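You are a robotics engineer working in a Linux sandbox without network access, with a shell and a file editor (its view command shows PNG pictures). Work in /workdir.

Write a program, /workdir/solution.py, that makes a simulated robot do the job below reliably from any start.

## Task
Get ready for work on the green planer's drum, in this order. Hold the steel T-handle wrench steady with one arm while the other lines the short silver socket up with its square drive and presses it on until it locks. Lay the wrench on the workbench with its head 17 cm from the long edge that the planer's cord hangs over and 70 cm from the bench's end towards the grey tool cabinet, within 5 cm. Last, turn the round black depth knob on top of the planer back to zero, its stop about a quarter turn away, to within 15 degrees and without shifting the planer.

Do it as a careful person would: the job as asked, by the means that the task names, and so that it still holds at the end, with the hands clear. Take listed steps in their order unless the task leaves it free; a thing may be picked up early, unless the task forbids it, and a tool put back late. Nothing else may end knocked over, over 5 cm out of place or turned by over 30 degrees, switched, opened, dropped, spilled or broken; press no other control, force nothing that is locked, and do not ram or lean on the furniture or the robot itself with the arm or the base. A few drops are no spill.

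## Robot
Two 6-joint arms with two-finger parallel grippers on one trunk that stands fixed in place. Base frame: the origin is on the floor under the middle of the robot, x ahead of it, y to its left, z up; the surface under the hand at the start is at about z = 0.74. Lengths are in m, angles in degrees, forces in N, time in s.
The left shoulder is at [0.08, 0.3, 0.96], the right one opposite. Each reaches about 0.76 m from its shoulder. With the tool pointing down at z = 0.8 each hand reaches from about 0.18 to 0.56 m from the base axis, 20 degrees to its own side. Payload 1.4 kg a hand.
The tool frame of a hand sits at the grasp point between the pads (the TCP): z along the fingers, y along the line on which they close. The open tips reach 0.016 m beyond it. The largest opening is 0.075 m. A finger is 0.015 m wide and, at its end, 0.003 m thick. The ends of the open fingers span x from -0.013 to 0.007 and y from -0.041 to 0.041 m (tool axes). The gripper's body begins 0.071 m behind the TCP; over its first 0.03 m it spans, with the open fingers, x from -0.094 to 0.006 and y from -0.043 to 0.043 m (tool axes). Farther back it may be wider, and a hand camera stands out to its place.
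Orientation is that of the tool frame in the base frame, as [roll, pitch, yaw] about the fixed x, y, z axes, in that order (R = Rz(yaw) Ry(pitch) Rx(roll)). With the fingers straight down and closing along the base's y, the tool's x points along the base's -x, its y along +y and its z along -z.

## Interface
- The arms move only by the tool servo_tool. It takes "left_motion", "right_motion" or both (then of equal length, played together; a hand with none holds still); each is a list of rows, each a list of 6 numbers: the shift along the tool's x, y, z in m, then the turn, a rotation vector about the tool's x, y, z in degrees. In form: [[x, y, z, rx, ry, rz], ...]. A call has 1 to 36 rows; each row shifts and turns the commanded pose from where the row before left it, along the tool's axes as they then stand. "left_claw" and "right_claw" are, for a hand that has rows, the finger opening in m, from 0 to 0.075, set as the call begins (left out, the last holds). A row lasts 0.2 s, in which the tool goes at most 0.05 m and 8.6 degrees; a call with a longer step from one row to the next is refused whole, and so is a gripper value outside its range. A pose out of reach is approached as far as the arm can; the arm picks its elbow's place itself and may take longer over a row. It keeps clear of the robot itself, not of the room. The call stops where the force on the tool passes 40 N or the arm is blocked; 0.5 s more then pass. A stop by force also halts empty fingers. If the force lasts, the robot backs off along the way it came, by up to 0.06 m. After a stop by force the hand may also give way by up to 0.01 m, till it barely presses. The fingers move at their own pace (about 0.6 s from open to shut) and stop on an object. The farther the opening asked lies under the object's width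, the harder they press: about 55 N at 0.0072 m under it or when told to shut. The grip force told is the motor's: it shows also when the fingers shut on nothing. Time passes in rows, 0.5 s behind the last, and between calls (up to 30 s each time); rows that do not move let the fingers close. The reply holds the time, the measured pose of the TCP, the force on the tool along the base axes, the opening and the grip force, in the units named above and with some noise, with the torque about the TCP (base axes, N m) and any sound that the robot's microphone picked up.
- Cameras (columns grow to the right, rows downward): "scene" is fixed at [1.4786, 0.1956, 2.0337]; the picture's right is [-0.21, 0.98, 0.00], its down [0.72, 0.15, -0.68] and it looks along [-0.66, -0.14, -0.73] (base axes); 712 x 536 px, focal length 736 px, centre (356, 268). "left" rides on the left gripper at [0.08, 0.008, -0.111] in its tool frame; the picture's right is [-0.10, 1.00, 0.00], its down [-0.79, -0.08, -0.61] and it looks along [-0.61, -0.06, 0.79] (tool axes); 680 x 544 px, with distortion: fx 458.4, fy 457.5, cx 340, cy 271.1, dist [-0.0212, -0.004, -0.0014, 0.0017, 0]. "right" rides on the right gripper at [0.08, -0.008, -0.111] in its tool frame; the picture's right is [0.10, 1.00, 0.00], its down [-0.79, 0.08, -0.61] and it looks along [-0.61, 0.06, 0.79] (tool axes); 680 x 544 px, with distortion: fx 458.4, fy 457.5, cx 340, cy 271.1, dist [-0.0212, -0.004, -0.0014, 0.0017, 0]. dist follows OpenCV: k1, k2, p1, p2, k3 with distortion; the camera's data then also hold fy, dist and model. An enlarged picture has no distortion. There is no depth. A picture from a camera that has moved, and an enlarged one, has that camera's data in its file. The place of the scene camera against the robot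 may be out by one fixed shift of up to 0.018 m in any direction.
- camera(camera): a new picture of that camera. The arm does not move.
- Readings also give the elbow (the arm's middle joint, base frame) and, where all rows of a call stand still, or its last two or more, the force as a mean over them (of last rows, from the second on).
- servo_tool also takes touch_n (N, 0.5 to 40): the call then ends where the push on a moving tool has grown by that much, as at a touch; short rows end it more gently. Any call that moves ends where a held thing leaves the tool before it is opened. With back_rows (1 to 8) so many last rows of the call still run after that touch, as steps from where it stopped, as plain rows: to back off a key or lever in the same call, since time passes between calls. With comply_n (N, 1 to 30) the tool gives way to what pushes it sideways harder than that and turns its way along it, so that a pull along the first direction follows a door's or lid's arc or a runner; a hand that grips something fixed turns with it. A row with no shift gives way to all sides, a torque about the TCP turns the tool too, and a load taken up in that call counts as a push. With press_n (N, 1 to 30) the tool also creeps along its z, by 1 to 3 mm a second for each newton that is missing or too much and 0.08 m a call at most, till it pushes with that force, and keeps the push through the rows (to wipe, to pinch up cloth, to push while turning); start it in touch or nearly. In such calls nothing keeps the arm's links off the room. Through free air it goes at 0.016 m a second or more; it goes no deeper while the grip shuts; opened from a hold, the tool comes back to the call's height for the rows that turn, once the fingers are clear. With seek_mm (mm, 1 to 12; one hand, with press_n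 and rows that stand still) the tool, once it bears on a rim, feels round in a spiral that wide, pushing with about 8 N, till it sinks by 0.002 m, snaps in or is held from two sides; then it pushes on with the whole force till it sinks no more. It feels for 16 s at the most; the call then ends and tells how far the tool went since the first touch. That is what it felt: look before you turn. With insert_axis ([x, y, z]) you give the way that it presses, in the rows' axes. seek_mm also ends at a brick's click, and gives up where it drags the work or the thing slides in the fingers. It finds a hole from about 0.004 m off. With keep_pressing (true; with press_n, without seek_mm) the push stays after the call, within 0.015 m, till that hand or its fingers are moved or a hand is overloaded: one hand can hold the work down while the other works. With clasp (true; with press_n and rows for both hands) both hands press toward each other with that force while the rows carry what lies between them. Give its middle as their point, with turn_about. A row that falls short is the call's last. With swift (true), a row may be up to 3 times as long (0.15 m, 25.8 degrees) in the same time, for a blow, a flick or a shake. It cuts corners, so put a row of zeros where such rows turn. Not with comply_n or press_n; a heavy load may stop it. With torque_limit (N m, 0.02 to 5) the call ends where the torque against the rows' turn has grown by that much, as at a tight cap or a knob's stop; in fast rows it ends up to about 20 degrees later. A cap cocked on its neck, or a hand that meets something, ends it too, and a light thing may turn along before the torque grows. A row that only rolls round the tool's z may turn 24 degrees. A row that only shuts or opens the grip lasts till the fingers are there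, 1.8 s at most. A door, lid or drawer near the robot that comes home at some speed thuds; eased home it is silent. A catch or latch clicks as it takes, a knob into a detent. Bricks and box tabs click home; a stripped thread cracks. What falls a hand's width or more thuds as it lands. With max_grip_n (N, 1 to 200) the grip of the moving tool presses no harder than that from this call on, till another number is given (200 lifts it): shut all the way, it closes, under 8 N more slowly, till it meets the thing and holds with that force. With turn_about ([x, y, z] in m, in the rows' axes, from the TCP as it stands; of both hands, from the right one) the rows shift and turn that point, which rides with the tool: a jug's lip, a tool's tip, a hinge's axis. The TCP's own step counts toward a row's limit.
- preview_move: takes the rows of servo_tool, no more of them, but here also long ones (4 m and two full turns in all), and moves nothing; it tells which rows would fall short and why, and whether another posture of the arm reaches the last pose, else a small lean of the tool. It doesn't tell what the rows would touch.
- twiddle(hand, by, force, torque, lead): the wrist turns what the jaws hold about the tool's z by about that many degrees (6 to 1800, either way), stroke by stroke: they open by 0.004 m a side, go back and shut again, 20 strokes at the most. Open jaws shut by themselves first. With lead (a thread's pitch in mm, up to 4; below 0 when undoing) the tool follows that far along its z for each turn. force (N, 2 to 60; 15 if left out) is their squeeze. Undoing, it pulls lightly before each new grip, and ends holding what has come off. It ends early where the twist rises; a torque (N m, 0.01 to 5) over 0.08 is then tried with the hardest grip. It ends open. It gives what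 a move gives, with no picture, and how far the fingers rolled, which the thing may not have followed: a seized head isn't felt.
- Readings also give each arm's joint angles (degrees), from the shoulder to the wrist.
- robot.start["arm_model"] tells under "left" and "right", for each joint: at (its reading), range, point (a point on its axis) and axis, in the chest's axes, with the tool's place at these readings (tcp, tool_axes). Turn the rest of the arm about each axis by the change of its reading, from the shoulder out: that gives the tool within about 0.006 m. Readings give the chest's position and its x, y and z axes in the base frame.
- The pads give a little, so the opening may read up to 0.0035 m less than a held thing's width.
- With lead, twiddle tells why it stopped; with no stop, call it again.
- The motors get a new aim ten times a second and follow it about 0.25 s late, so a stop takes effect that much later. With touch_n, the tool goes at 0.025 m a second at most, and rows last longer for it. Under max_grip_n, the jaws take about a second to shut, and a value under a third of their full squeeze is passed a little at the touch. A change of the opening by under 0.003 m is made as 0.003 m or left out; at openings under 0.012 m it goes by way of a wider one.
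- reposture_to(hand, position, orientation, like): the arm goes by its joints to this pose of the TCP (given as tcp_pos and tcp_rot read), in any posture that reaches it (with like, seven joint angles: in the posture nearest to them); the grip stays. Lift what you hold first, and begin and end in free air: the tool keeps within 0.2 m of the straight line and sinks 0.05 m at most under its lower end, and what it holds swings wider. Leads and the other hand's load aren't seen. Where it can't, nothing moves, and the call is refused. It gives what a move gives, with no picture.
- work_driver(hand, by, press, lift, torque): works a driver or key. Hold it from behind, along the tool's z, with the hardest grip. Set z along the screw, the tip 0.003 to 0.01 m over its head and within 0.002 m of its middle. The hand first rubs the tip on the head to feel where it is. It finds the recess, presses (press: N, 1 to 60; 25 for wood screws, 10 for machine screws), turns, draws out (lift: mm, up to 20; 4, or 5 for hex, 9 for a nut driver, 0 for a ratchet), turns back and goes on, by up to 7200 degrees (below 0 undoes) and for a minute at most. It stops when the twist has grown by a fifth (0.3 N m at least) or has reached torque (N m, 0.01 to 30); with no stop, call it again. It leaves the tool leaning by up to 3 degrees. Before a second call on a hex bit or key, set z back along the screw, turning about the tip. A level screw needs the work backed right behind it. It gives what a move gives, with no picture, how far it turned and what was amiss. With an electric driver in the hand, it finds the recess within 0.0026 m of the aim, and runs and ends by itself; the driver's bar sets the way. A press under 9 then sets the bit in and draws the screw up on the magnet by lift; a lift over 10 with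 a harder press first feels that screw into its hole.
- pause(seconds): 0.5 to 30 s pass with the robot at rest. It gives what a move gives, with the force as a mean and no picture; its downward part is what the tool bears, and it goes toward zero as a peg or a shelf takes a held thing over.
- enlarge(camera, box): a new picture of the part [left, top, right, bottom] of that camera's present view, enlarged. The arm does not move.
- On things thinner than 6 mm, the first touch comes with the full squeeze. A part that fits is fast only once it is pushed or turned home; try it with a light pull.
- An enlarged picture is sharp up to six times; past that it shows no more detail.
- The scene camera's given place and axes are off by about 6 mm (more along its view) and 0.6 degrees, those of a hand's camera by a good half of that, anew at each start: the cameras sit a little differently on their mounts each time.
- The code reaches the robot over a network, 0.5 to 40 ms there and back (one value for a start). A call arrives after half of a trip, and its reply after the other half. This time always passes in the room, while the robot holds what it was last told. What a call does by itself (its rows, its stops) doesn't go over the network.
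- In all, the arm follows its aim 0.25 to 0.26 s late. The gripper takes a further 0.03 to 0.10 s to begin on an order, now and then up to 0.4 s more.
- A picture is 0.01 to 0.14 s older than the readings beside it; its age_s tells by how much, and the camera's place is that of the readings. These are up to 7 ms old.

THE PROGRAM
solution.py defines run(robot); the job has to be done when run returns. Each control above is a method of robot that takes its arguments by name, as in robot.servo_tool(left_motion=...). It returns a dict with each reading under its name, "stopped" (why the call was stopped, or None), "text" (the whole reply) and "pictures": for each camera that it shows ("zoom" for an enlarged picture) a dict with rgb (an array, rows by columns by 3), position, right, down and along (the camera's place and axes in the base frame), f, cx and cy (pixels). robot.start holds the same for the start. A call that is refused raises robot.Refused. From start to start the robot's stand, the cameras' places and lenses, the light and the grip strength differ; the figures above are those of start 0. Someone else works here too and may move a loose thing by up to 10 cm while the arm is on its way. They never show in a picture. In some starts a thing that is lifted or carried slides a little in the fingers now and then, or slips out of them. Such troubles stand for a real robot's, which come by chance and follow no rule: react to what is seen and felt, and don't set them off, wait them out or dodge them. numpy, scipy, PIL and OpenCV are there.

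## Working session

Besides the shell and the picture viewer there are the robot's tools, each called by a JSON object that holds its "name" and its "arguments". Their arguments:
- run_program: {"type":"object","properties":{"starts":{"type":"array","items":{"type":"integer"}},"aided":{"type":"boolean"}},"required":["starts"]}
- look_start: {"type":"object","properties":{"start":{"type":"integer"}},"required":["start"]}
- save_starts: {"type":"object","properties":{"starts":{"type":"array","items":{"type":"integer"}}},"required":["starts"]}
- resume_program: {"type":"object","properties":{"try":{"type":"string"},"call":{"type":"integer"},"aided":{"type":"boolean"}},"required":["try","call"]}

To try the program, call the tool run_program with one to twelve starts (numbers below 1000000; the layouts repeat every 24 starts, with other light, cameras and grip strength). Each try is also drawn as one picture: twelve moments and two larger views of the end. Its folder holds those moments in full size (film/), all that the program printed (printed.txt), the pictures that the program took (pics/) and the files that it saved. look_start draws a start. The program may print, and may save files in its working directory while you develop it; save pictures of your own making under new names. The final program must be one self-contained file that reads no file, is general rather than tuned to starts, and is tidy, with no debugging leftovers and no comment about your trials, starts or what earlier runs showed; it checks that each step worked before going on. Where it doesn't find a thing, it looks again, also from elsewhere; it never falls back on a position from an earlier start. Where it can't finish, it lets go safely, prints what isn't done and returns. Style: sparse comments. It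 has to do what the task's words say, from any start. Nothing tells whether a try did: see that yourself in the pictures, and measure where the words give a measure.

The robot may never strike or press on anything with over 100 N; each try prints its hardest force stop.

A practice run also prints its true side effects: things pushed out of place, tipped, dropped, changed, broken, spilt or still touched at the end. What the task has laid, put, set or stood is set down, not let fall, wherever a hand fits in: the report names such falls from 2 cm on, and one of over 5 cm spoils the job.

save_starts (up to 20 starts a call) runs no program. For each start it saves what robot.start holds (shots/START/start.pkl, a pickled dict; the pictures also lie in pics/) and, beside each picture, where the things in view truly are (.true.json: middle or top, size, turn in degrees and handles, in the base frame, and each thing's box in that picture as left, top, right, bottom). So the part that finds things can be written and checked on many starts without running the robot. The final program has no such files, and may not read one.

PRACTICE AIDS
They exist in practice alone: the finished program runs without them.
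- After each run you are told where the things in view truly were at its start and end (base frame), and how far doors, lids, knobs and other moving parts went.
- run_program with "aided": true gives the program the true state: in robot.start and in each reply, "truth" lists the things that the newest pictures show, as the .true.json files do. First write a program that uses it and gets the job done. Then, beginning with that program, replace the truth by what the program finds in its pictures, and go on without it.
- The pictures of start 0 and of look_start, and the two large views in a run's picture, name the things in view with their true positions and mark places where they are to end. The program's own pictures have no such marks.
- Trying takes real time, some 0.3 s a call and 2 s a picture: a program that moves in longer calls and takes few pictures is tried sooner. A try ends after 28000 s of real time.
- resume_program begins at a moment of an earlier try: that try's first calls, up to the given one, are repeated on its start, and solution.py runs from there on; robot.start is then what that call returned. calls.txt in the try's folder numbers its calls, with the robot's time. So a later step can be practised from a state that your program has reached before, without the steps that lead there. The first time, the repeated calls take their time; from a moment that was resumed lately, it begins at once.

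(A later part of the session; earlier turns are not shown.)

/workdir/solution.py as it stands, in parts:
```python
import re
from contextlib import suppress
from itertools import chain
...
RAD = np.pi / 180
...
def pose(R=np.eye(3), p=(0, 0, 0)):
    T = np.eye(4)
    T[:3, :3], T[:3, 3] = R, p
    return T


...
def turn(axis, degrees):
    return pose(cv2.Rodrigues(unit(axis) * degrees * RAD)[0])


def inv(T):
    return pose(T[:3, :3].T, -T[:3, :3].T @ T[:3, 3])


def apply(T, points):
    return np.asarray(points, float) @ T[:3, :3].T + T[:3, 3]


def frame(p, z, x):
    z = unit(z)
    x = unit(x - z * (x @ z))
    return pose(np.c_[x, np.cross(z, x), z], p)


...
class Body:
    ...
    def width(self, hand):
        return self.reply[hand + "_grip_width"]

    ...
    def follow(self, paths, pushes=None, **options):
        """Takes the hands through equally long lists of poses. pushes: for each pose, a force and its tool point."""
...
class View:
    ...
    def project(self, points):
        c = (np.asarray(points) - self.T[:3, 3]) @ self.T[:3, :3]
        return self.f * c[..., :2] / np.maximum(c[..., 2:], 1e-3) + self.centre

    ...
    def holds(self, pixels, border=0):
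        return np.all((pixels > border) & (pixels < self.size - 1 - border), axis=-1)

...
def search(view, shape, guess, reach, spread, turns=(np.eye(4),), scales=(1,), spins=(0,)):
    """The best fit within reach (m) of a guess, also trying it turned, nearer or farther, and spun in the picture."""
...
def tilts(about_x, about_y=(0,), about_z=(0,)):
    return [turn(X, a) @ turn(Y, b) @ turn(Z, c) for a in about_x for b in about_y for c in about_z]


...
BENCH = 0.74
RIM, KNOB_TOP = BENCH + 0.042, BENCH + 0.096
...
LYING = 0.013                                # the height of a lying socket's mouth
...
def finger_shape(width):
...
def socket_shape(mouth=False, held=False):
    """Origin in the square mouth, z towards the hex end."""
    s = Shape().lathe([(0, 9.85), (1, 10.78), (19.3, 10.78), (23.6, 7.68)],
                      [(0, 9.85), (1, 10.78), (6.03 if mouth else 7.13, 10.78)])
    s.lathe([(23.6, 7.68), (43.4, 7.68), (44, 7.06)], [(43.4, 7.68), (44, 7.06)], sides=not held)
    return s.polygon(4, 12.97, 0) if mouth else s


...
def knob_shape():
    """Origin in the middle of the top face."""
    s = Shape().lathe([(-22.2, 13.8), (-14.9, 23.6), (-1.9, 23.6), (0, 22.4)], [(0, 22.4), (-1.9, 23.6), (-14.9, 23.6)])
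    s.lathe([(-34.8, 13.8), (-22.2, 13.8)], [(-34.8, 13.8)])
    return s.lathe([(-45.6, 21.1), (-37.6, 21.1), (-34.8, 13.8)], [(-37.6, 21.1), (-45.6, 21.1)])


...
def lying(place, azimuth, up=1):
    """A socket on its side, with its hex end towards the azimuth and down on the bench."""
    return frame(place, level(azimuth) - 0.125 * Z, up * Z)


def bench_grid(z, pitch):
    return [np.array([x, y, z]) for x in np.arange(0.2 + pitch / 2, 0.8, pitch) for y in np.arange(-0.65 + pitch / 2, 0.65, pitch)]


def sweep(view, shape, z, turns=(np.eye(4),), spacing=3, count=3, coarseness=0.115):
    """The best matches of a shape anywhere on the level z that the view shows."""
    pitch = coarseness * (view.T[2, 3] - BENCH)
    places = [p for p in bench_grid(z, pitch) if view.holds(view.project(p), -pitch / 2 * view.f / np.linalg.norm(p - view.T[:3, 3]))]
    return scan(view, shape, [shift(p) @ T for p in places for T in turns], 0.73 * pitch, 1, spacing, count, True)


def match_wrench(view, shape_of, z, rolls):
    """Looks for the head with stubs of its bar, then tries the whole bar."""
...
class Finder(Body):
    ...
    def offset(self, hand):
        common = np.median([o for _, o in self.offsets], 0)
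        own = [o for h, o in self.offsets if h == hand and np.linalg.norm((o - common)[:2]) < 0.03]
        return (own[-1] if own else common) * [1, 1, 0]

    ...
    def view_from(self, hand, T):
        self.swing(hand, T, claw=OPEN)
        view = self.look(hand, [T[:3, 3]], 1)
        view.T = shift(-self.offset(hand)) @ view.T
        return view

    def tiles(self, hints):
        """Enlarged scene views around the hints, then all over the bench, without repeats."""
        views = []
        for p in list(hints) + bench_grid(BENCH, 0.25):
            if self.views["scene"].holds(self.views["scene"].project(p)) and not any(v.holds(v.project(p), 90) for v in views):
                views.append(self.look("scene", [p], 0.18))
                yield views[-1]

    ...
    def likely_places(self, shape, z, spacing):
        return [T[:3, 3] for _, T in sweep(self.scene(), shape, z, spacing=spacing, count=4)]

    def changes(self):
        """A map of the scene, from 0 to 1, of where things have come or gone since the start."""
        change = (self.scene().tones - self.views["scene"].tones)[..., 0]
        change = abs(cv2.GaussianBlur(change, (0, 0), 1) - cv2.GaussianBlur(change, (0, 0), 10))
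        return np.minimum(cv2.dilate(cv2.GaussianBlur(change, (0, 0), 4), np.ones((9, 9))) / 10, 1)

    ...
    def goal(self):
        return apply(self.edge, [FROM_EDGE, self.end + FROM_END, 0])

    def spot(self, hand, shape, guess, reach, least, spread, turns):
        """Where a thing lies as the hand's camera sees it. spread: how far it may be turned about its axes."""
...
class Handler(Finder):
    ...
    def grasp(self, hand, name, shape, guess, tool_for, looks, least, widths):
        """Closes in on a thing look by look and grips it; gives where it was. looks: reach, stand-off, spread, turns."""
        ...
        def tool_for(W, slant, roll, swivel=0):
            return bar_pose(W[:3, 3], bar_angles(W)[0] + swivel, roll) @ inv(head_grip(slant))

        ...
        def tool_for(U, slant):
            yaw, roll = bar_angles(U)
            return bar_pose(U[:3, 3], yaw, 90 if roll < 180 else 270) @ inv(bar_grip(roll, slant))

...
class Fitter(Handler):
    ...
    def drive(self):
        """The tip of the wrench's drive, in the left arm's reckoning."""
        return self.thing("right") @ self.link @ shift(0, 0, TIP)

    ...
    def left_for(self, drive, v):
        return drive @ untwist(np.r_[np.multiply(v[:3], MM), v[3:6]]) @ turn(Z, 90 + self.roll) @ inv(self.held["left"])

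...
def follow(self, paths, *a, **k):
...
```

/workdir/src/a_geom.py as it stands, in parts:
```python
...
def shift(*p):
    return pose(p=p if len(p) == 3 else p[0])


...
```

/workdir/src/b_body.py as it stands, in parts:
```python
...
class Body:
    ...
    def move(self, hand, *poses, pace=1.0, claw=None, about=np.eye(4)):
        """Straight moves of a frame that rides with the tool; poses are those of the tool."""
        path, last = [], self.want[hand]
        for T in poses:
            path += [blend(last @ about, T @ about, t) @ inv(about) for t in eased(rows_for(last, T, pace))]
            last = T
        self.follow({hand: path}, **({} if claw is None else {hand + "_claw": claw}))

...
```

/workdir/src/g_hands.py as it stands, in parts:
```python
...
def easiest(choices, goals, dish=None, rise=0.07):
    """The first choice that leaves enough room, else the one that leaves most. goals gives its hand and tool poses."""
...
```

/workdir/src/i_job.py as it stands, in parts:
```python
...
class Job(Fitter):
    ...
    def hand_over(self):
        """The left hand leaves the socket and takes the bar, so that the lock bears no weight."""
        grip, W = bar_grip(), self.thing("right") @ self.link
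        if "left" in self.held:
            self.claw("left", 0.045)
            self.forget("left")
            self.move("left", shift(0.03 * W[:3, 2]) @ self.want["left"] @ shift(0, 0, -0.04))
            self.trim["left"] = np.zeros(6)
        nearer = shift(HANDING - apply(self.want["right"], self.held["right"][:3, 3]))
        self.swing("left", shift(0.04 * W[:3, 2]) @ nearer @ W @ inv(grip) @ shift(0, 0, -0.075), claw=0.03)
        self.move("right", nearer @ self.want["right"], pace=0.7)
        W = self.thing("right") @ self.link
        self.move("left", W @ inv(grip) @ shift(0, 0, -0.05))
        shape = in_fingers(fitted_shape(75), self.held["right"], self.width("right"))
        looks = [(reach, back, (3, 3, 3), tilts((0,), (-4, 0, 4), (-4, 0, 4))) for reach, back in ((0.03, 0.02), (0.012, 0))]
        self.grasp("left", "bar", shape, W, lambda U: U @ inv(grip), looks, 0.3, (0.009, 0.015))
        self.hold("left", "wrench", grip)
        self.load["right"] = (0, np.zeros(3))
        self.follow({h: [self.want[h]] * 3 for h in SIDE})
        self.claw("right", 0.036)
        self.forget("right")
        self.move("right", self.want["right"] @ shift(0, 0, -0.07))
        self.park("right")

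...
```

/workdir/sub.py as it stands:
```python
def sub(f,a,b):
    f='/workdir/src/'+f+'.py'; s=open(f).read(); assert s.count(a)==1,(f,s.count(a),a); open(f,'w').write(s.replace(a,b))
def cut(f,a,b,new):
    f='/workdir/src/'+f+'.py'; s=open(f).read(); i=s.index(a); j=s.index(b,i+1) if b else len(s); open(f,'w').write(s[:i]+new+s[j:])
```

```bash
cd /workdir && export OMP_NUM_THREADS=1; cp -r src /tmp/src_bak5; python - <<'E'
from sub import *
sub('i_job','''            self.move("left", shift(0.03 * W[:3, 2]) @ self.want["left"] @ shift(0, 0, -0.04))
''','''            ways = [(shift(along * W[:3, 2]) @ self.want["left"] @ shift(0, 0, -back),) for along, back in ((0.03, 0.04), (0.06, 0))]
            self.move("left", *easiest(ways, lambda T: ("left", T), rise=0))
''')
E
grep -n "ways" src/i_job.py; cat src/c_vision.py src/e_bench.py
```

```text
67:            ways = [(shift(along * W[:3, 2]) @ self.want["left"] @ shift(0, 0, -back),) for along, back in ((0.03, 0.04), (0.06, 0))]
68:            self.move("left", *easiest(ways, lambda T: ("left", T), rise=0))


# ---------------------------------------------------------------- edge models

MM = 0.001


def hull(points):
    return np.unique(ConvexHull(points).equations.round(6), axis=0)


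def moved_hull(T, planes):
    normals = planes[:, :3] @ T[:3, :3].T
    return np.c_[normals, planes[:, 3] - normals @ T[:3, 3]]


def hidden(points, eye, hulls):
    out = np.zeros(len(points), bool)
    for planes in hulls:
        depth = -(points @ planes[:, :3].T + planes[:, 3] + 0.00008)
        rate = (eye - points) @ planes[:, :3].T
        t = depth / np.where(abs(rate) < 1e-12, 1e-12, rate)
        enter = np.where(rate < 0, t, 0).max(1)
        out |= np.maximum(enter, 0) < np.minimum(np.where(rate >= 0, t, 1).min(1), 1)
    return out


class Shape:
    """Outline and crease edges of a rigid thing. Sizes are given in mm."""

    def __init__(self):
        self.cones, self.rings, self.lines, self.fillets, self.hulls = [], [], [], [], []

    def lathe(self, profile, rims=(), T=np.eye(4), sides=True):
        """A convex body of revolution from (z, radius) pairs."""
        profile = np.array(profile) * MM
        self.cones += [(T, a, b) for a, b in zip(profile, profile[1:]) if sides]
        self.rings += [(T, z * MM, r * MM) for z, r in rims]
        a = np.arange(32) * np.pi / 16
        self.hulls.append(hull(apply(T, [(r * np.cos(t), r * np.sin(t), z) for z, r in profile for t in a])))
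        return self

    def line(self, a, b):
        self.lines.append((np.array(a) * MM, np.array(b) * MM))
        return self

    def polygon(self, sides, across, z, start=0):
        r = across / 2 / np.cos(np.pi / sides)
        corners = [r * level(start + (i + 0.5) * 360 / sides) + z * Z for i in range(sides + 1)]
        for a, b in zip(corners, corners[1:]):
            self.line(a, b)
        return self

    def peg(self, across, z0, z1, rounding):
        """A square peg with rounded edges."""
        h, r, corners = (across / 2 - rounding) * MM, rounding * MM, []
        for a in range(0, 360, 90):
            u, v = level(a), level(a + 90)
            foot, tip = h * (u + v) + z0 * MM * Z, h * (u + v) + (z1 * MM - r) * Z
            self.fillets += [(foot, tip, u, v, r), (tip - 2 * h * v, tip, u, Z, r)]
            corners += [foot + r * u, foot + r * v, tip + r * u, tip + r * v, tip + r * Z]
        self.hulls.append(hull(corners))
        return self.polygon(4, across, z0)

    def add(self, other, T):
        self.cones += [(T @ U, a, b) for U, a, b in other.cones]
        self.rings += [(T @ U, z, r) for U, z, r in other.rings]
        self.hulls += [moved_hull(T, h) for h in other.hulls]
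        return self

    def edges(self, eye, spacing, covers=()):
        """Points and directions along the edges that show from the eye."""
        points, tangents, lines = [], [], list(self.lines)
        for T, (z0, r0), (z1, r1) in self.cones:
            c = (eye - T[:3, 3]) @ T[:3, :3]
            k = (r0 + (r1 - r0) / (z1 - z0) * (c[2] - z0)) / np.hypot(c[0], c[1])
            if abs(k) < 0.95:
                for side in (-1, 1):
                    u = level(heading(c) + side * np.arccos(k) / RAD)
                    lines.append(apply(T, [r0 * u + z0 * Z, r1 * u + z1 * Z]))
        for a, b, u, v, r in self.fillets:
            n = unit(np.cross(b - a, eye - a))
            n = n * np.sign(n @ (u + v)) if (n @ u) * (n @ v) > 0 else unit(u + v)
            lines.append((a + r * n, b + r * n))
        for a, b in lines:
            n = int(np.linalg.norm(b - a) / spacing + 0.3)
            points.append(a + (b - a) * ((np.arange(n) + 0.5) / max(n, 1))[:, None])
            tangents.append(np.tile(unit(b - a), (n, 1)))
        for T, z, r in self.rings:
            a = np.linspace(0, 2 * np.pi, max(12, int(2 * np.pi * r / spacing)), endpoint=False)
            points.append(apply(T, np.c_[r * np.cos(a), r * np.sin(a), 0 * a + z]))
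            tangents.append(np.c_[-np.sin(a), np.cos(a), 0 * a] @ T[:3, :3].T)
        points, tangents = np.vstack(points), np.vstack(tangents)
        facing = np.linalg.norm(np.cross(tangents, unit(eye - points)), axis=1)
        keep = ~hidden(points, eye, self.hulls + list(covers)) & (facing > 0.3)
        return points[keep], tangents[keep]


# ---------------------------------------------------------------- pictures and model fitting

BINS = 12


class View:
    """An undistorted picture with its camera's pose."""

    def __init__(self, picture, correction=np.eye(4)):
        self.f, self.centre = picture["f"], np.array([picture["cx"], picture["cy"]]) - 0.5
        self.T = frame(picture["position"], picture["along"], np.array(picture["right"])) @ correction
        self.rgb = np.ascontiguousarray(picture["rgb"], np.uint8)
        if picture.get("dist") is not None:
            x, y, f = *self.centre, self.f
            self.rgb = cv2.undistort(self.rgb, np.array([[f, 0, x], [0, picture["fy"], y], [0, 0, 1]]), np.array(picture["dist"], float))
        self.size = np.array(self.rgb.shape[1::-1])
        mix = np.array([[0.3, 0.55, 0.15], [0.6, -0.6, 0], [0.3, 0.3, -0.6]], np.float32)
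        self.tones = cv2.transform(22 * np.sqrt(self.rgb.astype(np.float32) + 8), mix)
        self.covers, self.blurred, self.maps = [], {}, {}

    def project(self, points):
        c = (np.asarray(points) - self.T[:3, 3]) @ self.T[:3, :3]
        return self.f * c[..., :2] / np.maximum(c[..., 2:], 1e-3) + self.centre

    def ray(self, pixel):
        return self.T[:3, :3] @ unit(np.r_[(np.asarray(pixel) - self.centre) / self.f, 1])

    def on_level(self, pixel, z):
        ray = self.ray(pixel)
        return self.T[:3, 3] + ray * (z - self.T[2, 3]) / ray[2]

    def holds(self, pixels, border=0):
        return np.all((pixels > border) & (pixels < self.size - 1 - border), axis=-1)

    def sample(self, image, pixels):
        p = np.asarray(pixels, np.float32)
        flat = p.reshape(len(p), -1, 2)
        out = cv2.remap(image, flat[..., 0], flat[..., 1], cv2.INTER_LINEAR, borderMode=cv2.BORDER_REPLICATE)
        return out.reshape(p.shape[:-1] + image.shape[2:])

    def smooth(self, step):
        """The picture at a coarser scale, and the slope that its grain alone makes."""
        if step not in self.blurred:
            image = cv2.GaussianBlur(self.tones, (0, 0), 0.7 * step)
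            slope = np.linalg.norm(image[::3, 2 * step::3] - image[::3, :-2 * step:3], axis=2) / 2
            self.blurred[step] = image, np.percentile(slope, 35) + 0.15
        return self.blurred[step]

    def strength(self, pixels, normals, reach, step, length):
        """How clearly an edge runs across each normal, from -reach to reach steps along it."""
        image, grain = self.smooth(step)
        along = normals[:, ::-1] * [1, -1]
        across = np.arange(-reach - 5, reach + 6) * step
        grid = (pixels[:, None, None] + across[:, None, None] * normals[:, None, None]
                + np.linspace(-0.5, 0.5, 7)[:, None] * length * along[:, None, None])
        line = self.sample(image, grid).mean(2)
        slope = np.linalg.norm(line[:, 2:] - line[:, :-2], axis=2) / 2
        peak = np.maximum(slope - uniform_filter1d(slope, 9, axis=1) - 0.3 * grain, 0)
        top = maximum_filter(peak, (1, 5))
        return (peak / (top + 1.5 * grain))[:, 4:-4]

    def directions(self, step):
        """Maps, one for each direction, of how near an edge is."""
        if step not in self.maps:
            image, grain = self.smooth(step)
            small = image[::step, ::step]
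            gx, gy = (cv2.Sobel(small, cv2.CV_32F, a, 1 - a) / 8 for a in (1, 0))
            xx, yy, xy = (gx * gx).sum(2), (gy * gy).sum(2), (gx * gy).sum(2)
            slope = np.sqrt(xx + yy)
            peak = np.maximum(slope - 0.9 * cv2.blur(slope, (5, 5)) - 0.3 * grain, 0)
            peak = peak / (peak + 1.5 * grain)
            angle = np.arctan2(2 * xy, xx - yy) / 2 / RAD
            maps = []
            for i in range(BINS):
                m = peak * np.exp(-(wrap(angle - i * 180 / BINS, 180) / 16) ** 2)
                m = cv2.GaussianBlur(cv2.dilate(m.astype(np.float32), np.ones((3, 3))), (0, 0), 0.8)
                maps.append(m - 0.6 * cv2.blur(m, (21, 21)))
            self.maps[step] = np.array(maps)
        return self.maps[step]

    def outline(self, shape, T, spacing):
        """Edge points of a shape at pose T: in its frame, in the picture, and their normals there."""
        back = inv(T)
        eye = apply(back, self.T[:3, 3])
        pitch = spacing * np.linalg.norm(eye) / self.f
        points, tangents = shape.edges(eye, pitch, [moved_hull(back, c) for c in self.covers])
        pixels = self.project(apply(T, points))
        along = unit(self.project(apply(T, points + 1e-4 * tangents)) - pixels)
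        return points, pixels, along[:, ::-1] * [1, -1]


def scan(view, shape, poses, reach, step, spacing, count, upright=False):
    """Slides each pose across the picture by up to reach (m); gives the best matches with their scores."""
    maps, found = view.directions(step), []
    for T in poses:
        centre = view.project(T[:3, 3])
        distance = np.linalg.norm(T[:3, 3] - view.T[:3, 3])
        r = int(reach * view.f / distance / step) + 1
        _, pixels, normals = view.outline(shape, T, spacing)
        near = view.holds(pixels, -r * step)
        if near.sum() < 8:
            continue
        total = np.zeros((2 * r + 1, 2 * r + 1), np.float32)
        bins = np.round(np.arctan2(normals[:, 1], normals[:, 0]) * BINS / np.pi).astype(int) % BINS
        for (u, v), b in zip(np.round(pixels[near] / step).astype(int) - r, bins[near]):
            part = maps[b, max(v, 0):max(v + 2 * r + 1, 0), max(u, 0):max(u + 2 * r + 1, 0)]
            total[max(-v, 0):max(-v, 0) + part.shape[0], max(-u, 0):max(-u, 0) + part.shape[1]] += part
        rows, columns = np.nonzero(total == cv2.dilate(total, np.ones((5, 5))))
        for i in np.argsort(-total[rows, columns])[:3]:
            spot = centre + step * np.array([columns[i] - r, rows[i] - r])
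            place = view.on_level(spot, T[2, 3]) if upright else view.T[:3, 3] + distance * view.ray(spot)
            found.append((total[rows[i], columns[i]] / near.sum(), pose(T[:3, :3], place)))
    best = []
    for score, T in sorted(found, key=lambda f: -f[0]):
        apart = [np.abs(view.project(apply(T, 0.015 * np.eye(3))) - view.project(apply(U, 0.015 * np.eye(3)))).max()
                 for _, U in best]
        if min(apart, default=np.inf) > 3 * step:
            best.append((score, T))
        if len(best) == count:
            break
    return best


def edge_terms(view, shape, T, spacing, reach, step):
    """Edge strengths near the shape's outline, and how a small change of pose moves along them."""
    points, pixels, normals = view.outline(shape, T, spacing)
    seen = view.holds(pixels, 3)
    points, pixels, normals = points[seen], pixels[seen], normals[seen]
    if len(points) < 8:
        return np.zeros((8, 6)), np.zeros((8, 2 * reach + 1)), np.zeros((8, 2))
    c = apply(inv(view.T) @ T, points)
    pull = view.f / c[:, 2:] * np.c_[normals, -(normals * c[:, :2]).sum(1) / c[:, 2]] @ (inv(view.T) @ T)[:3, :3]
    J = np.c_[pull, np.cross(points, pull) * RAD] / step
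    return J, view.strength(pixels, normals, reach, step, spacing), pixels


class Fit:
    def __init__(self, T, score, information):
        self.T, self.score, self.information = T, score, information


def refine(view, shape, T, prior, spread, spacing=14, steps=(3, 2, 1)):
    """Pulls a pose onto the picture's edges. spread: the prior's deviation along and about the shape's axes."""
    rng, spread = np.random.default_rng(0), np.asarray(spread, float)
    for step in steps:
        J, strength, _ = edge_terms(view, shape, T, spacing, 7, step)
        offset = twist(inv(prior) @ T)
        root = np.linalg.cholesky(np.linalg.inv(J.T @ J / len(J) / 1.2 ** 2 + np.diag(spread ** -2)))
        best, rows = np.zeros(6), np.arange(len(J))
        for size, blur in ((1.0, 1.0), (0.6, 0.8), (0.35, 0.6), (0.2, 0.5), (0.1, 0.5)):
            table = np.pad(gaussian_filter1d(strength, blur, axis=1), ((0, 0), (1, 2)))
            trials = best + np.r_[np.zeros((1, 6)), size * rng.standard_normal((400, 6)) @ root.T]
            at = np.clip(trials @ J.T + 8, 0, 16)
            i = at.astype(int)
            value = (table[rows, i] * (i + 1 - at) + table[rows, i + 1] * (at - i)).mean(1)
            value -= 0.004 * (((offset + trials) / spread) ** 2).sum(1)
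            best = trials[np.argsort(-value)[:6]].mean(0)
        T = T @ untwist(best)
    for _ in range(4):
        J, strength, _ = edge_terms(view, shape, T, spacing, 3, steps[-1])
        rows = np.arange(len(J))
        i = 1 + (strength * np.exp(-np.arange(-3, 4) ** 2 / 10))[:, 1:-1].argmax(1)
        a, b, c = (strength[rows, i + k] for k in (-1, 0, 1))
        miss = i - 3 + np.clip((c - a) / (2 * np.maximum(2 * b - a - c, 1e-3)), -1, 1)
        weight = b ** 2 / (1 + (miss / 0.8) ** 2)
        information = (J.T * weight) @ J
        offset = twist(inv(prior) @ T)
        T = T @ untwist(np.linalg.solve(information + np.diag(spread ** -2),
                                        (J.T * weight) @ miss - offset / spread ** 2))
    score = np.mean(b * np.exp(-miss ** 2 / 2)) - 0.004 * ((offset / spread) ** 2).sum()
    return Fit(T, score, information)


def search(view, shape, guess, reach, spread, turns=(np.eye(4),), scales=(1,), spins=(0,)):
    """The best fit within reach (m) of a guess, also trying it turned, nearer or farther, and spun in the picture."""
    eye, ray = view.T[:3, 3], guess[:3, 3] - view.T[:3, 3]
    step = int(np.clip(0.5 * MM * view.f / np.linalg.norm(ray), 2, 6))
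    poses = [shift(eye + s * ray) @ turn(ray, a) @ pose((guess @ T)[:3, :3]) for T in turns for s in scales for a in spins]
    best = Fit(guess, 0, np.zeros((6, 6)))
    for score, T in scan(view, shape, poses, reach, step, 3 * step, 8):
        fit = refine(view, shape, T, pose(guess[:3, :3], T[:3, 3]), spread, 3 * step, (step, 2, 1))
        fit.score = (fit.score + score) / 2
        best = max(best, fit, key=lambda f: f.score)
    return best


def polish(view, shape, T, guess, spread):
    """Tries a bar's fit nearer, farther and leaning in depth, since the shine on steel makes false edges."""
    eye, ray = view.T[:3, 3], T[:3, 3] - view.T[:3, 3]
    starts = [shift(eye + s * ray) @ turn(np.cross(ray, T[:3, 0]), a) @ pose(T[:3, :3]) for s in (0.95, 1, 1.05) for a in (-5, 0, 5)]
    fits = [refine(view, shape, U, pose(guess[:3, :3], U[:3, 3]), spread, 12, (4, 2, 1)) for U in starts]
    return max(fits, key=lambda f: f.score - 4 * abs((f.T - guess)[:3, 3] @ unit(ray)))


def tilts(about_x, about_y=(0,), about_z=(0,)):
    return [turn(X, a) @ turn(Y, b) @ turn(Z, c) for a in about_x for b in about_y for c in about_z]


# ---------------------------------------------------------------- the bench and the dial

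CELL = 0.003


def from_above(view, T, xs, ys, step=1):
    """The picture's tones on a grid in the plane z = 0 of frame T, and the grid's pixels."""
    pixels = view.project(apply(T, np.stack(np.broadcast_arrays(xs[:, None], ys, 0), -1)))
    return view.sample(view.smooth(step)[0], pixels), pixels


def long_edge(view):
    """A frame on the bench's near edge, x into the top: there speckled floor gives way to plain wood."""
    xs, ys, found = np.arange(0.05, 0.55, CELL), np.arange(-0.6, 0.6, CELL), []
    for yaw in np.arange(-10, 10.1, 0.5):
        T = shift(0, 0, BENCH) @ turn(Z, yaw)
        tones, pixels = from_above(view, T, xs, ys)
        tone = tones[..., 0]
        rough = np.log(np.sqrt(cv2.blur((tone - cv2.blur(tone, (7, 1))) ** 2, (9, 1)) + 0.01) / tone)
        profile = np.percentile(np.where(view.holds(pixels), rough, 0), (25, 35, 45), axis=1).mean(0)
        mean = np.convolve(profile, np.ones(6) / 6, "valid")
        step = mean[:-6] - mean[6:]
        found.append((step.max(), T @ shift(xs[step.argmax() + 6] - CELL / 2, 0, 0)))
    return max(found, key=lambda f: f[0])[1]


def bench_end(view, edge, start, clear):
    """Follows the plain wood along the near edge from y = start to the right; gives the y of its end, if that shows."""
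    xs, ys = np.arange(0.015, 0.1, CELL), np.arange(start, start - 0.5, -CELL)
    tones, pixels = from_above(view, edge, xs, ys)
    seen = ~maximum_filter(~view.holds(pixels, 1) | (view.sample(clear, pixels) == 0), (1, 3))
    slope = np.linalg.norm(gaussian_filter1d(tones, 1, axis=1, order=1), axis=2)
    shown = np.r_[seen.sum(0) >= 12, False].argmin()
    crossing = [np.percentile(slope[seen[:, i], i], 30) for i in range(shown)]
    for i in range(10, shown - 1):
        if crossing[i] > max(8 * np.median(crossing[:i]), crossing[i + 1]):
            return ys[i]
    return None


def clear_of_arms(view, reply):
    """A mask of the picture that leaves out both arms."""
    mask = np.ones(view.rgb.shape[:2], np.uint8)
    for hand in SIDE:
        T, joints, _ = arm_chain(hand, joints_for(hand, tool_pose(reply, hand))[0])
        gripper = apply(T, [(-0.05, 0.05, -0.08), (-0.05, -0.05, -0.08), (0.06, 0, -0.12), (0, 0, -0.01)])
        for a, b in list(zip(joints, joints[1:])) + [(joints[-1], p) for p in gripper]:
            thickness = 0.14 * view.f / np.linalg.norm(b - view.T[:3, 3])
            cv2.line(mask, *view.project([a, b]).astype(int).tolist(), 0, int(thickness))
    return mask


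def read_dial(view, T, reach):
    """Finds the five white numbers on the knob's top near frame T; gives a score and a frame with x at the zero."""
    grid = np.arange(-reach - 0.021, reach + 0.021, MM)
    step = max(1, round(0.7 * MM * view.f / np.linalg.norm(T[:3, 3] - view.T[:3, 3])))
    marks = cv2.morphologyEx(from_above(view, T, grid, grid, step)[0][..., 0], cv2.MORPH_TOPHAT, np.ones((7, 7)))
    light = cv2.GaussianBlur(marks, (0, 0), 1.8)
    face = np.hypot(*np.mgrid[-19:20, -19:20]) < 19.5
    mean, square = (cv2.filter2D(m, -1, face / face.sum())[21:-21, 21:-21] for m in (light, light ** 2))
    spread = np.sqrt(np.maximum(square - mean ** 2, 0) + 6 ** 2)
    found = []
    for zero in range(0, 360, 2):
        spots = [np.round(21 + 14.7 * level(zero - 60 * k)[:2]).astype(int) for k in range(5)]
        numbers = np.array([light[i:i + len(mean), j:j + len(mean)] for i, j in spots])
        score = ((numbers.mean(0) + numbers.min(0)) / 2 - mean) / spread
        i, j = np.unravel_index(score.argmax(), score.shape)
        found.append((score[i, j], T @ shift(grid[i + 21], grid[j + 21], 0) @ turn(Z, zero)))
    return max(found, key=lambda f: f[0])


def planer_place(view):
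    """Where most of the planer's green is, judged against the picture's own colour cast."""
    xs, ys = np.arange(0.2, 0.9, 0.005), np.arange(-0.7, 0.7, 0.005)
    pixels = from_above(view, shift(0, 0, BENCH + 0.07), xs, ys)[1]
    r, g, b = np.moveaxis(np.log(view.sample(cv2.blur(view.rgb, (3, 3)), pixels) + 10.0), -1, 0)
    green = (g - r > np.percentile(g - r, 30) + 0.2) & (g - b > 0.05) & view.holds(pixels)
    i, j = np.unravel_index(cv2.GaussianBlur(green.astype(np.float32), (0, 0), 14).argmax(), green.shape)
    return np.array([xs[i], ys[j], KNOB_TOP])
```

```bash
cd /workdir && export OMP_NUM_THREADS=1; python final.py /tmp/final_check.py; awk 'length>125 {print FILENAME":"FNR": "length": "$0}' /tmp/final_check.py | cut -c1-200; grep -n "#" /tmp/final_check.py | grep -v -e "# -----" | cut -c1-170; grep -n -i -E "open\(|truth|pickle|import os|print\(" /tmp/final_check.py
```

```text
1449 lines; longest 158
/tmp/final_check.py:177: 126:         fit = search(view, finger_shape(self.width(hand)), T, 0.014, [0.006] * 3 + [0.4] * 3, scales=np.linspace(0.9, 1.1, 5))
/tmp/final_check.py:401: 137:             self.rgb = cv2.undistort(self.rgb, np.array([[f, 0, x], [0, picture["fy"], y], [0, 0, 1]]), np.array(picture["dist"], float))
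/tmp/final_check.py:576: 133:     starts = [shift(eye + s * ray) @ turn(np.cross(ray, T[:3, 0]), a) @ pose(T[:3, :3]) for s in (0.95, 1, 1.05) for a in (-5, 0, 5)]
/tmp/final_check.py:752: 131:     return [np.array([x, y, z]) for x in np.arange(0.2 + pitch / 2, 0.8, pitch) for y in np.arange(-0.65 + pitch / 2, 0.65, pitch)]
/tmp/final_check.py:758: 134:     places = [p for p in bench_grid(z, pitch) if view.holds(view.project(p), -pitch / 2 * view.f / np.linalg.norm(p - view.T[:3, 3]))]
/tmp/final_check.py:805: 127:             if self.views["scene"].holds(self.views["scene"].project(p)) and not any(v.holds(v.project(p), 90) for v in views):
/tmp/final_check.py:848: 139:             for score, S in sweep(view, shape, BENCH + LYING, [lying(0 * Z, a) for a in range(0, 360, 12)], count=6) if self.upset else ():
/tmp/final_check.py:859: 129:             for score, W in match_wrench(view, wrench_shape, RIM + 0.006, range(90, 271, 30) if self.upset else (160, 180, 200)):
/tmp/final_check.py:869: 137:         return self.hunt("wrench", lambda: [self.goal()], lambda view: match_wrench(view, fitted_shape, BENCH + RADIUS, (90, 270)), 0.37)
/tmp/final_check.py:873: 130:         self.dish = self.hunt("dish", lambda: self.likely_places(shape, RIM, 4), lambda view: sweep(view, shape, RIM), 0.3)[:3, 3]
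/tmp/final_check.py:891: 146:                 view = self.view_from("right", shift(apply(self.edge, [0.04, -0.62, 0.14]) + self.offset("right")) @ turn(X, lean) @ turn(Y, 180))
/tmp/final_check.py:1012: 127:         seen = self.grasp(hand, "socket", socket_shape(), guess, lambda U: frame(U[:3, 3], U[:3, 2], guess[:3, 0]) @ inv(grip),
/tmp/final_check.py:1027: 128:         slant, roll = easiest([(s, r) for s in (25, 35, 45) for r in (180, 172)], lambda s, r: ("right", tool_for(guess, s, r)))
/tmp/final_check.py:1029: 140:         looks = [(0.05, 0.015, (6, 6, 4), tilts(range(-14, 15, 7), (0,), (-4, 0, 4))), (0.012, 0, (6, 6, 4), tilts((0,), (0,), (-3, 0, 3)))]
/tmp/final_check.py:1030: 132:         seen = self.grasp("right", "wrench", wrench_shape(), guess, lambda U: tool_for(U, slant, roll), looks, 0.35, (0.018, 0.024))
/tmp/final_check.py:1156: 145:         wrench = search(view, self.held_wrench(), W, 0.01, [0.003] * 3 + [2, 4, 5], tilts((0,), (-6, -2, 2, 6), (-6, -2, 2, 6)), (0.96, 1, 1.04))
/tmp/final_check.py:1159: 151:         socket = search(view, shape, S, reach, [0.008] * 3 + [4, 4, 8], tilts((-3, 3), (-3, 3), range(-45, 45, 15)), 1 + np.linspace(-3, 3, 3) * reach)
/tmp/final_check.py:1177: 133:         socket = search(view, self.held_socket(), S, 0.01, [0.004] * 3 + [3, 3, 0.01], scales=(0.97, 1, 1.03), spins=range(-6, 7, 3))
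/tmp/final_check.py:1179: 131:         head = search(view, self.held_wrench(20), W, reach, [0.005] * 3 + [3, 3, 3], scales=(0.96, 1, 1.04), spins=range(-8, 9, 2))
/tmp/final_check.py:1194: 127:         self.follow({"left": [self.left_for(drive, v) for v in states[1:]], "right": [self.want["right"]] * (len(states) - 1)},
/tmp/final_check.py:1210: 126:                            (2, -2 * Z, tilt + 5 * Z, against), (3, -2 * Z, tilt - 5 * Z, against), (2, -2 * Z, tilt, against))
/tmp/final_check.py:1239: 158:                 self.move("left", self.left_for(self.drive(), (0, 0, 25, 0, 0, 0)), self.left_for(self.drive(), (0, 0, 13, 0, 0, 0)), about=self.held["left"])
/tmp/final_check.py:1322: 133:             ways = [(shift(along * W[:3, 2]) @ self.want["left"] @ shift(0, 0, -back),) for along, back in ((0.03, 0.04), (0.06, 0))]
/tmp/final_check.py:1375: 127:                 place = self.spot("left", knob_shape(), shift(place), reach, 0.3, (3, 3, 0.01), tilts((-3, 3), (-3, 3)))[:3, 3]
/tmp/final_check.py:1427: 136:         steps = ((self.locked, "pressing the socket on", self.assemble), (self.laid, "laying the wrench in its place", self.lay_wrench),
133:STIFFNESS = np.array([80, 80, 80, 20, 20, 10]) * RAD    # N m per degree
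134:STICTION = np.array([0.25, 0.75, 0.4, 0.45, 0.3, 0.25])  # degrees by which a joint trails its aim
590:MIDDLE, SEAT, TIP = 0.007, 0.016, 0.031      # along the drive from the bar's axis: the head's middle, its shoulder, its end
591:RADIUS, BAR, DISH = 0.0108, 0.135, 0.074     # half the size of the head, of the bar and of the dish
592:LYING = 0.013                                # the height of a lying socket's mouth
911:PAD = shift(-0.0045, 0, 0.007)      # the middle of the finger pads, in the tool frame
986:            else:  # give way where the fingertips have met the bench
1440:            print(f"While {name}: {trouble}")
1448:        print("Not done:", "; ".join(name for name, _ in job.remaining()))
```

```bash
cd /workdir && export OMP_NUM_THREADS=1; python - <<'E'
from sub import *
sub('a_geom','import re\nfrom contextlib','''"""Presses the socket onto the T-handle wrench, lays the wrench on the bench and turns the planer's depth knob to zero.

Things are found by fitting edge models to the pictures: roughly in the scene camera, then closely in the hands' cameras.
Poses are 4 x 4 matrices in the base frame, in m; angles are in degrees.
"""
import re
from contextlib''')
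sub('b_body','''        fit = search(view, finger_shape(self.width(hand)), T, 0.014, [0.006] * 3 + [0.4] * 3, scales=np.linspace(0.9, 1.1, 5))
''','''        shape = finger_shape(self.width(hand))
        fit = search(view, shape, T, 0.014, [0.006] * 3 + [0.4] * 3, scales=np.linspace(0.9, 1.1, 5))
''')
sub('c_vision','''            x, y, f = *self.centre, self.f
            self.rgb = cv2.undistort(self.rgb, np.array([[f, 0, x], [0, picture["fy"], y], [0, 0, 1]]), np.array(picture["dist"], float))
''','''            lens = np.array([[self.f, 0, self.centre[0]], [0, picture["fy"], self.centre[1]], [0, 0, 1]])
            self.rgb = cv2.undistort(self.rgb, lens, np.array(picture["dist"], float))
''')
sub('c_vision','''@ pose(T[:3, :3]) for s in (0.95, 1, 1.05) for a in (-5, 0, 5)]''','''@ pose(T[:3, :3])
              for s in (0.95, 1, 1.05) for a in (-5, 0, 5)]''')
sub('f_find','''    return [np.array([x, y, z]) for x in np.arange(0.2 + pitch / 2, 0.8, pitch) for y in np.arange(-0.65 + pitch / 2, 0.65, pitch)]
''','''    xs, ys = np.arange(0.2 + pitch / 2, 0.8, pitch), np.arange(-0.65 + pitch / 2, 0.65, pitch)
    return [np.array([x, y, z]) for x in xs for y in ys]
''')
sub('f_find','''bench_grid(z, pitch) if view.holds''','''bench_grid(z, pitch)
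              if view.holds''')
sub('f_find','''        views = []
        for p in list(hints) + bench_grid(BENCH, 0.25):
            if self.views["scene"].holds(self.views["scene"].project(p)) and not''','''        whole, views = self.views["scene"], []
        for p in list(hints) + bench_grid(BENCH, 0.25):
            if whole.holds(whole.project(p)) and not''')
sub('f_find','''            for score, S in sweep(view, shape, BENCH + LYING, [lying(0 * Z, a) for a in range(0, 360, 12)], count=6) if self.upset else ():
''','''            turns = [lying(0 * Z, a) for a in range(0, 360, 12)]
            for score, S in sweep(view, shape, BENCH + LYING, turns, count=6) if self.upset else ():
''')
sub('f_find','''            for score, W in match_wrench(view, wrench_shape, RIM + 0.006, range(90, 271, 30) if self.upset else (160, 180, 200)):
''','''            rolls = range(90, 271, 30) if self.upset else (160, 180, 200)
            for score, W in match_wrench(view, wrench_shape, RIM + 0.006, rolls):
''')
sub('f_find','''lambda: [self.goal()], lambda view''','''lambda: [self.goal()],
                         lambda view''')
sub('f_find','''lambda: self.likely_places(shape, RIM, 4), lambda view''','''lambda: self.likely_places(shape, RIM, 4),
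                              lambda view''')
sub('f_find','''                view = self.view_from("right", shift(apply(self.edge, [0.04, -0.62, 0.14]) + self.offset("right")) @ turn(X, lean) @ turn(Y, 180))
''','''                place = apply(self.edge, [0.04, -0.62, 0.14]) + self.offset("right")
                view = self.view_from("right", shift(place) @ turn(X, lean) @ turn(Y, 180))
''')
sub('f_find','have come or gone since the start.','have come or gone since the first picture.')
sub('g_hands','''        seen = self.grasp(hand, "socket", socket_shape(), guess, lambda U: frame(U[:3, 3], U[:3, 2], guess[:3, 0]) @ inv(grip),
''','''        seen = self.grasp(hand, "socket", socket_shape(), guess,
                          lambda U: frame(U[:3, 3], U[:3, 2], guess[:3, 0]) @ inv(grip),
''')
sub('g_hands','''for r in (180, 172)], lambda s, r''','''for r in (180, 172)],
                              lambda s, r''')
sub('g_hands','''(0,), (-4, 0, 4))), (0.012, 0, (6, 6, 4)''','''(0,), (-4, 0, 4))),
                 (0.012, 0, (6, 6, 4)''')
sub('g_hands','''lambda U: tool_for(U, slant, roll), looks''','''lambda U: tool_for(U, slant, roll),
                          looks''')
sub('h_fit','''[2, 4, 5], tilts(''','''[2, 4, 5],
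                        tilts(''')
sub('h_fit','''[4, 4, 8], tilts(''','''[4, 4, 8],
                        tilts(''')
sub('h_fit','''[3, 3, 0.01], scales=''','''[3, 3, 0.01],
                        scales=''')
sub('h_fit','''[3, 3, 3], scales=''','''[3, 3, 3],
                      scales=''')
sub('h_fit','''        self.follow({"left": [self.left_for(drive, v) for v in states[1:]], "right": [self.want["right"]] * (len(states) - 1)},
''','''        path = [self.left_for(drive, v) for v in states[1:]]
        self.follow({"left": path, "right": [self.want["right"]] * len(path)},
''')
sub('h_fit','''                           (2, -2 * Z, tilt + 5 * Z, against), (3, -2 * Z, tilt - 5 * Z, against), (2, -2 * Z, tilt, against))
''','''                           *[(rows, -2 * Z, tilt + spin * Z, against) for rows, spin in ((2, 5), (3, -5), (2, 0))])
''')
sub('h_fit','''                self.move("left", self.left_for(self.drive(), (0, 0, 25, 0, 0, 0)), self.left_for(self.drive(), (0, 0, 13, 0, 0, 0)), about=self.held["left"])
''','''                self.move("left", *[self.left_for(self.drive(), (0, 0, z, 0, 0, 0)) for z in (25, 13)], about=self.held["left"])
''')
sub('h_fit','''                self.move("left", *[self.left_for(self.drive(), (0, 0, z, 0, 0, 0)) for z in (25, 13)], about=self.held["left"])
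''','''                path = [self.left_for(self.drive(), (0, 0, z, 0, 0, 0)) for z in (25, 13)]
                self.move("left", *path, about=self.held["left"])
''')
sub('i_job','''@ shift(0, 0, -back),) for along''','''@ shift(0, 0, -back),)
                    for along''')
sub('i_job','''                place = self.spot("left", knob_shape(), shift(place), reach, 0.3, (3, 3, 0.01), tilts((-3, 3), (-3, 3)))[:3, 3]
''','''                seen = self.spot("left", knob_shape(), shift(place), reach, 0.3, (3, 3, 0.01), tilts((-3, 3), (-3, 3)))
                place = seen[:3, 3]
''')
sub('i_job','''self.assemble), (self.laid,''','''self.assemble),
                 (self.laid,''')
sub('b_body','''STIFFNESS = np.array([80, 80, 80, 20, 20, 10]) * RAD    # N m''','''STIFFNESS = np.array([80, 80, 80, 20, 20, 10]) * RAD     # N m''')
E
python final.py; awk 'length>125 {print FNR": "length": "$0}' solution.py | cut -c1-200; python -m pyflakes solution.py 2>&1 | head; head -20 solution.py; md5sum solution.py; cp solution.py /tmp/final_v1.py
```

```text
1476 lines; longest 125
python3.13: No module named pyflakes
"""Presses the socket onto the T-handle wrench, lays the wrench on the bench and turns the planer's depth knob to zero.

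Things are found by fitting edge models to the pictures: roughly in the scene camera, then closely in the hands' cameras.
Poses are 4 x 4 matrices in the base frame, in m; angles are in degrees.
"""
import re
from contextlib import suppress
from itertools import chain

import cv2
import numpy as np
from scipy.ndimage import gaussian_filter1d, maximum_filter, uniform_filter1d
from scipy.spatial import ConvexHull
from scipy.spatial.transform import Rotation

X, Y, Z = np.eye(3)
RAD = np.pi / 180
SIDE = {"left": 1, "right": -1}


e54718c6f4d9a39467da8c7af847efb0  solution.py
```

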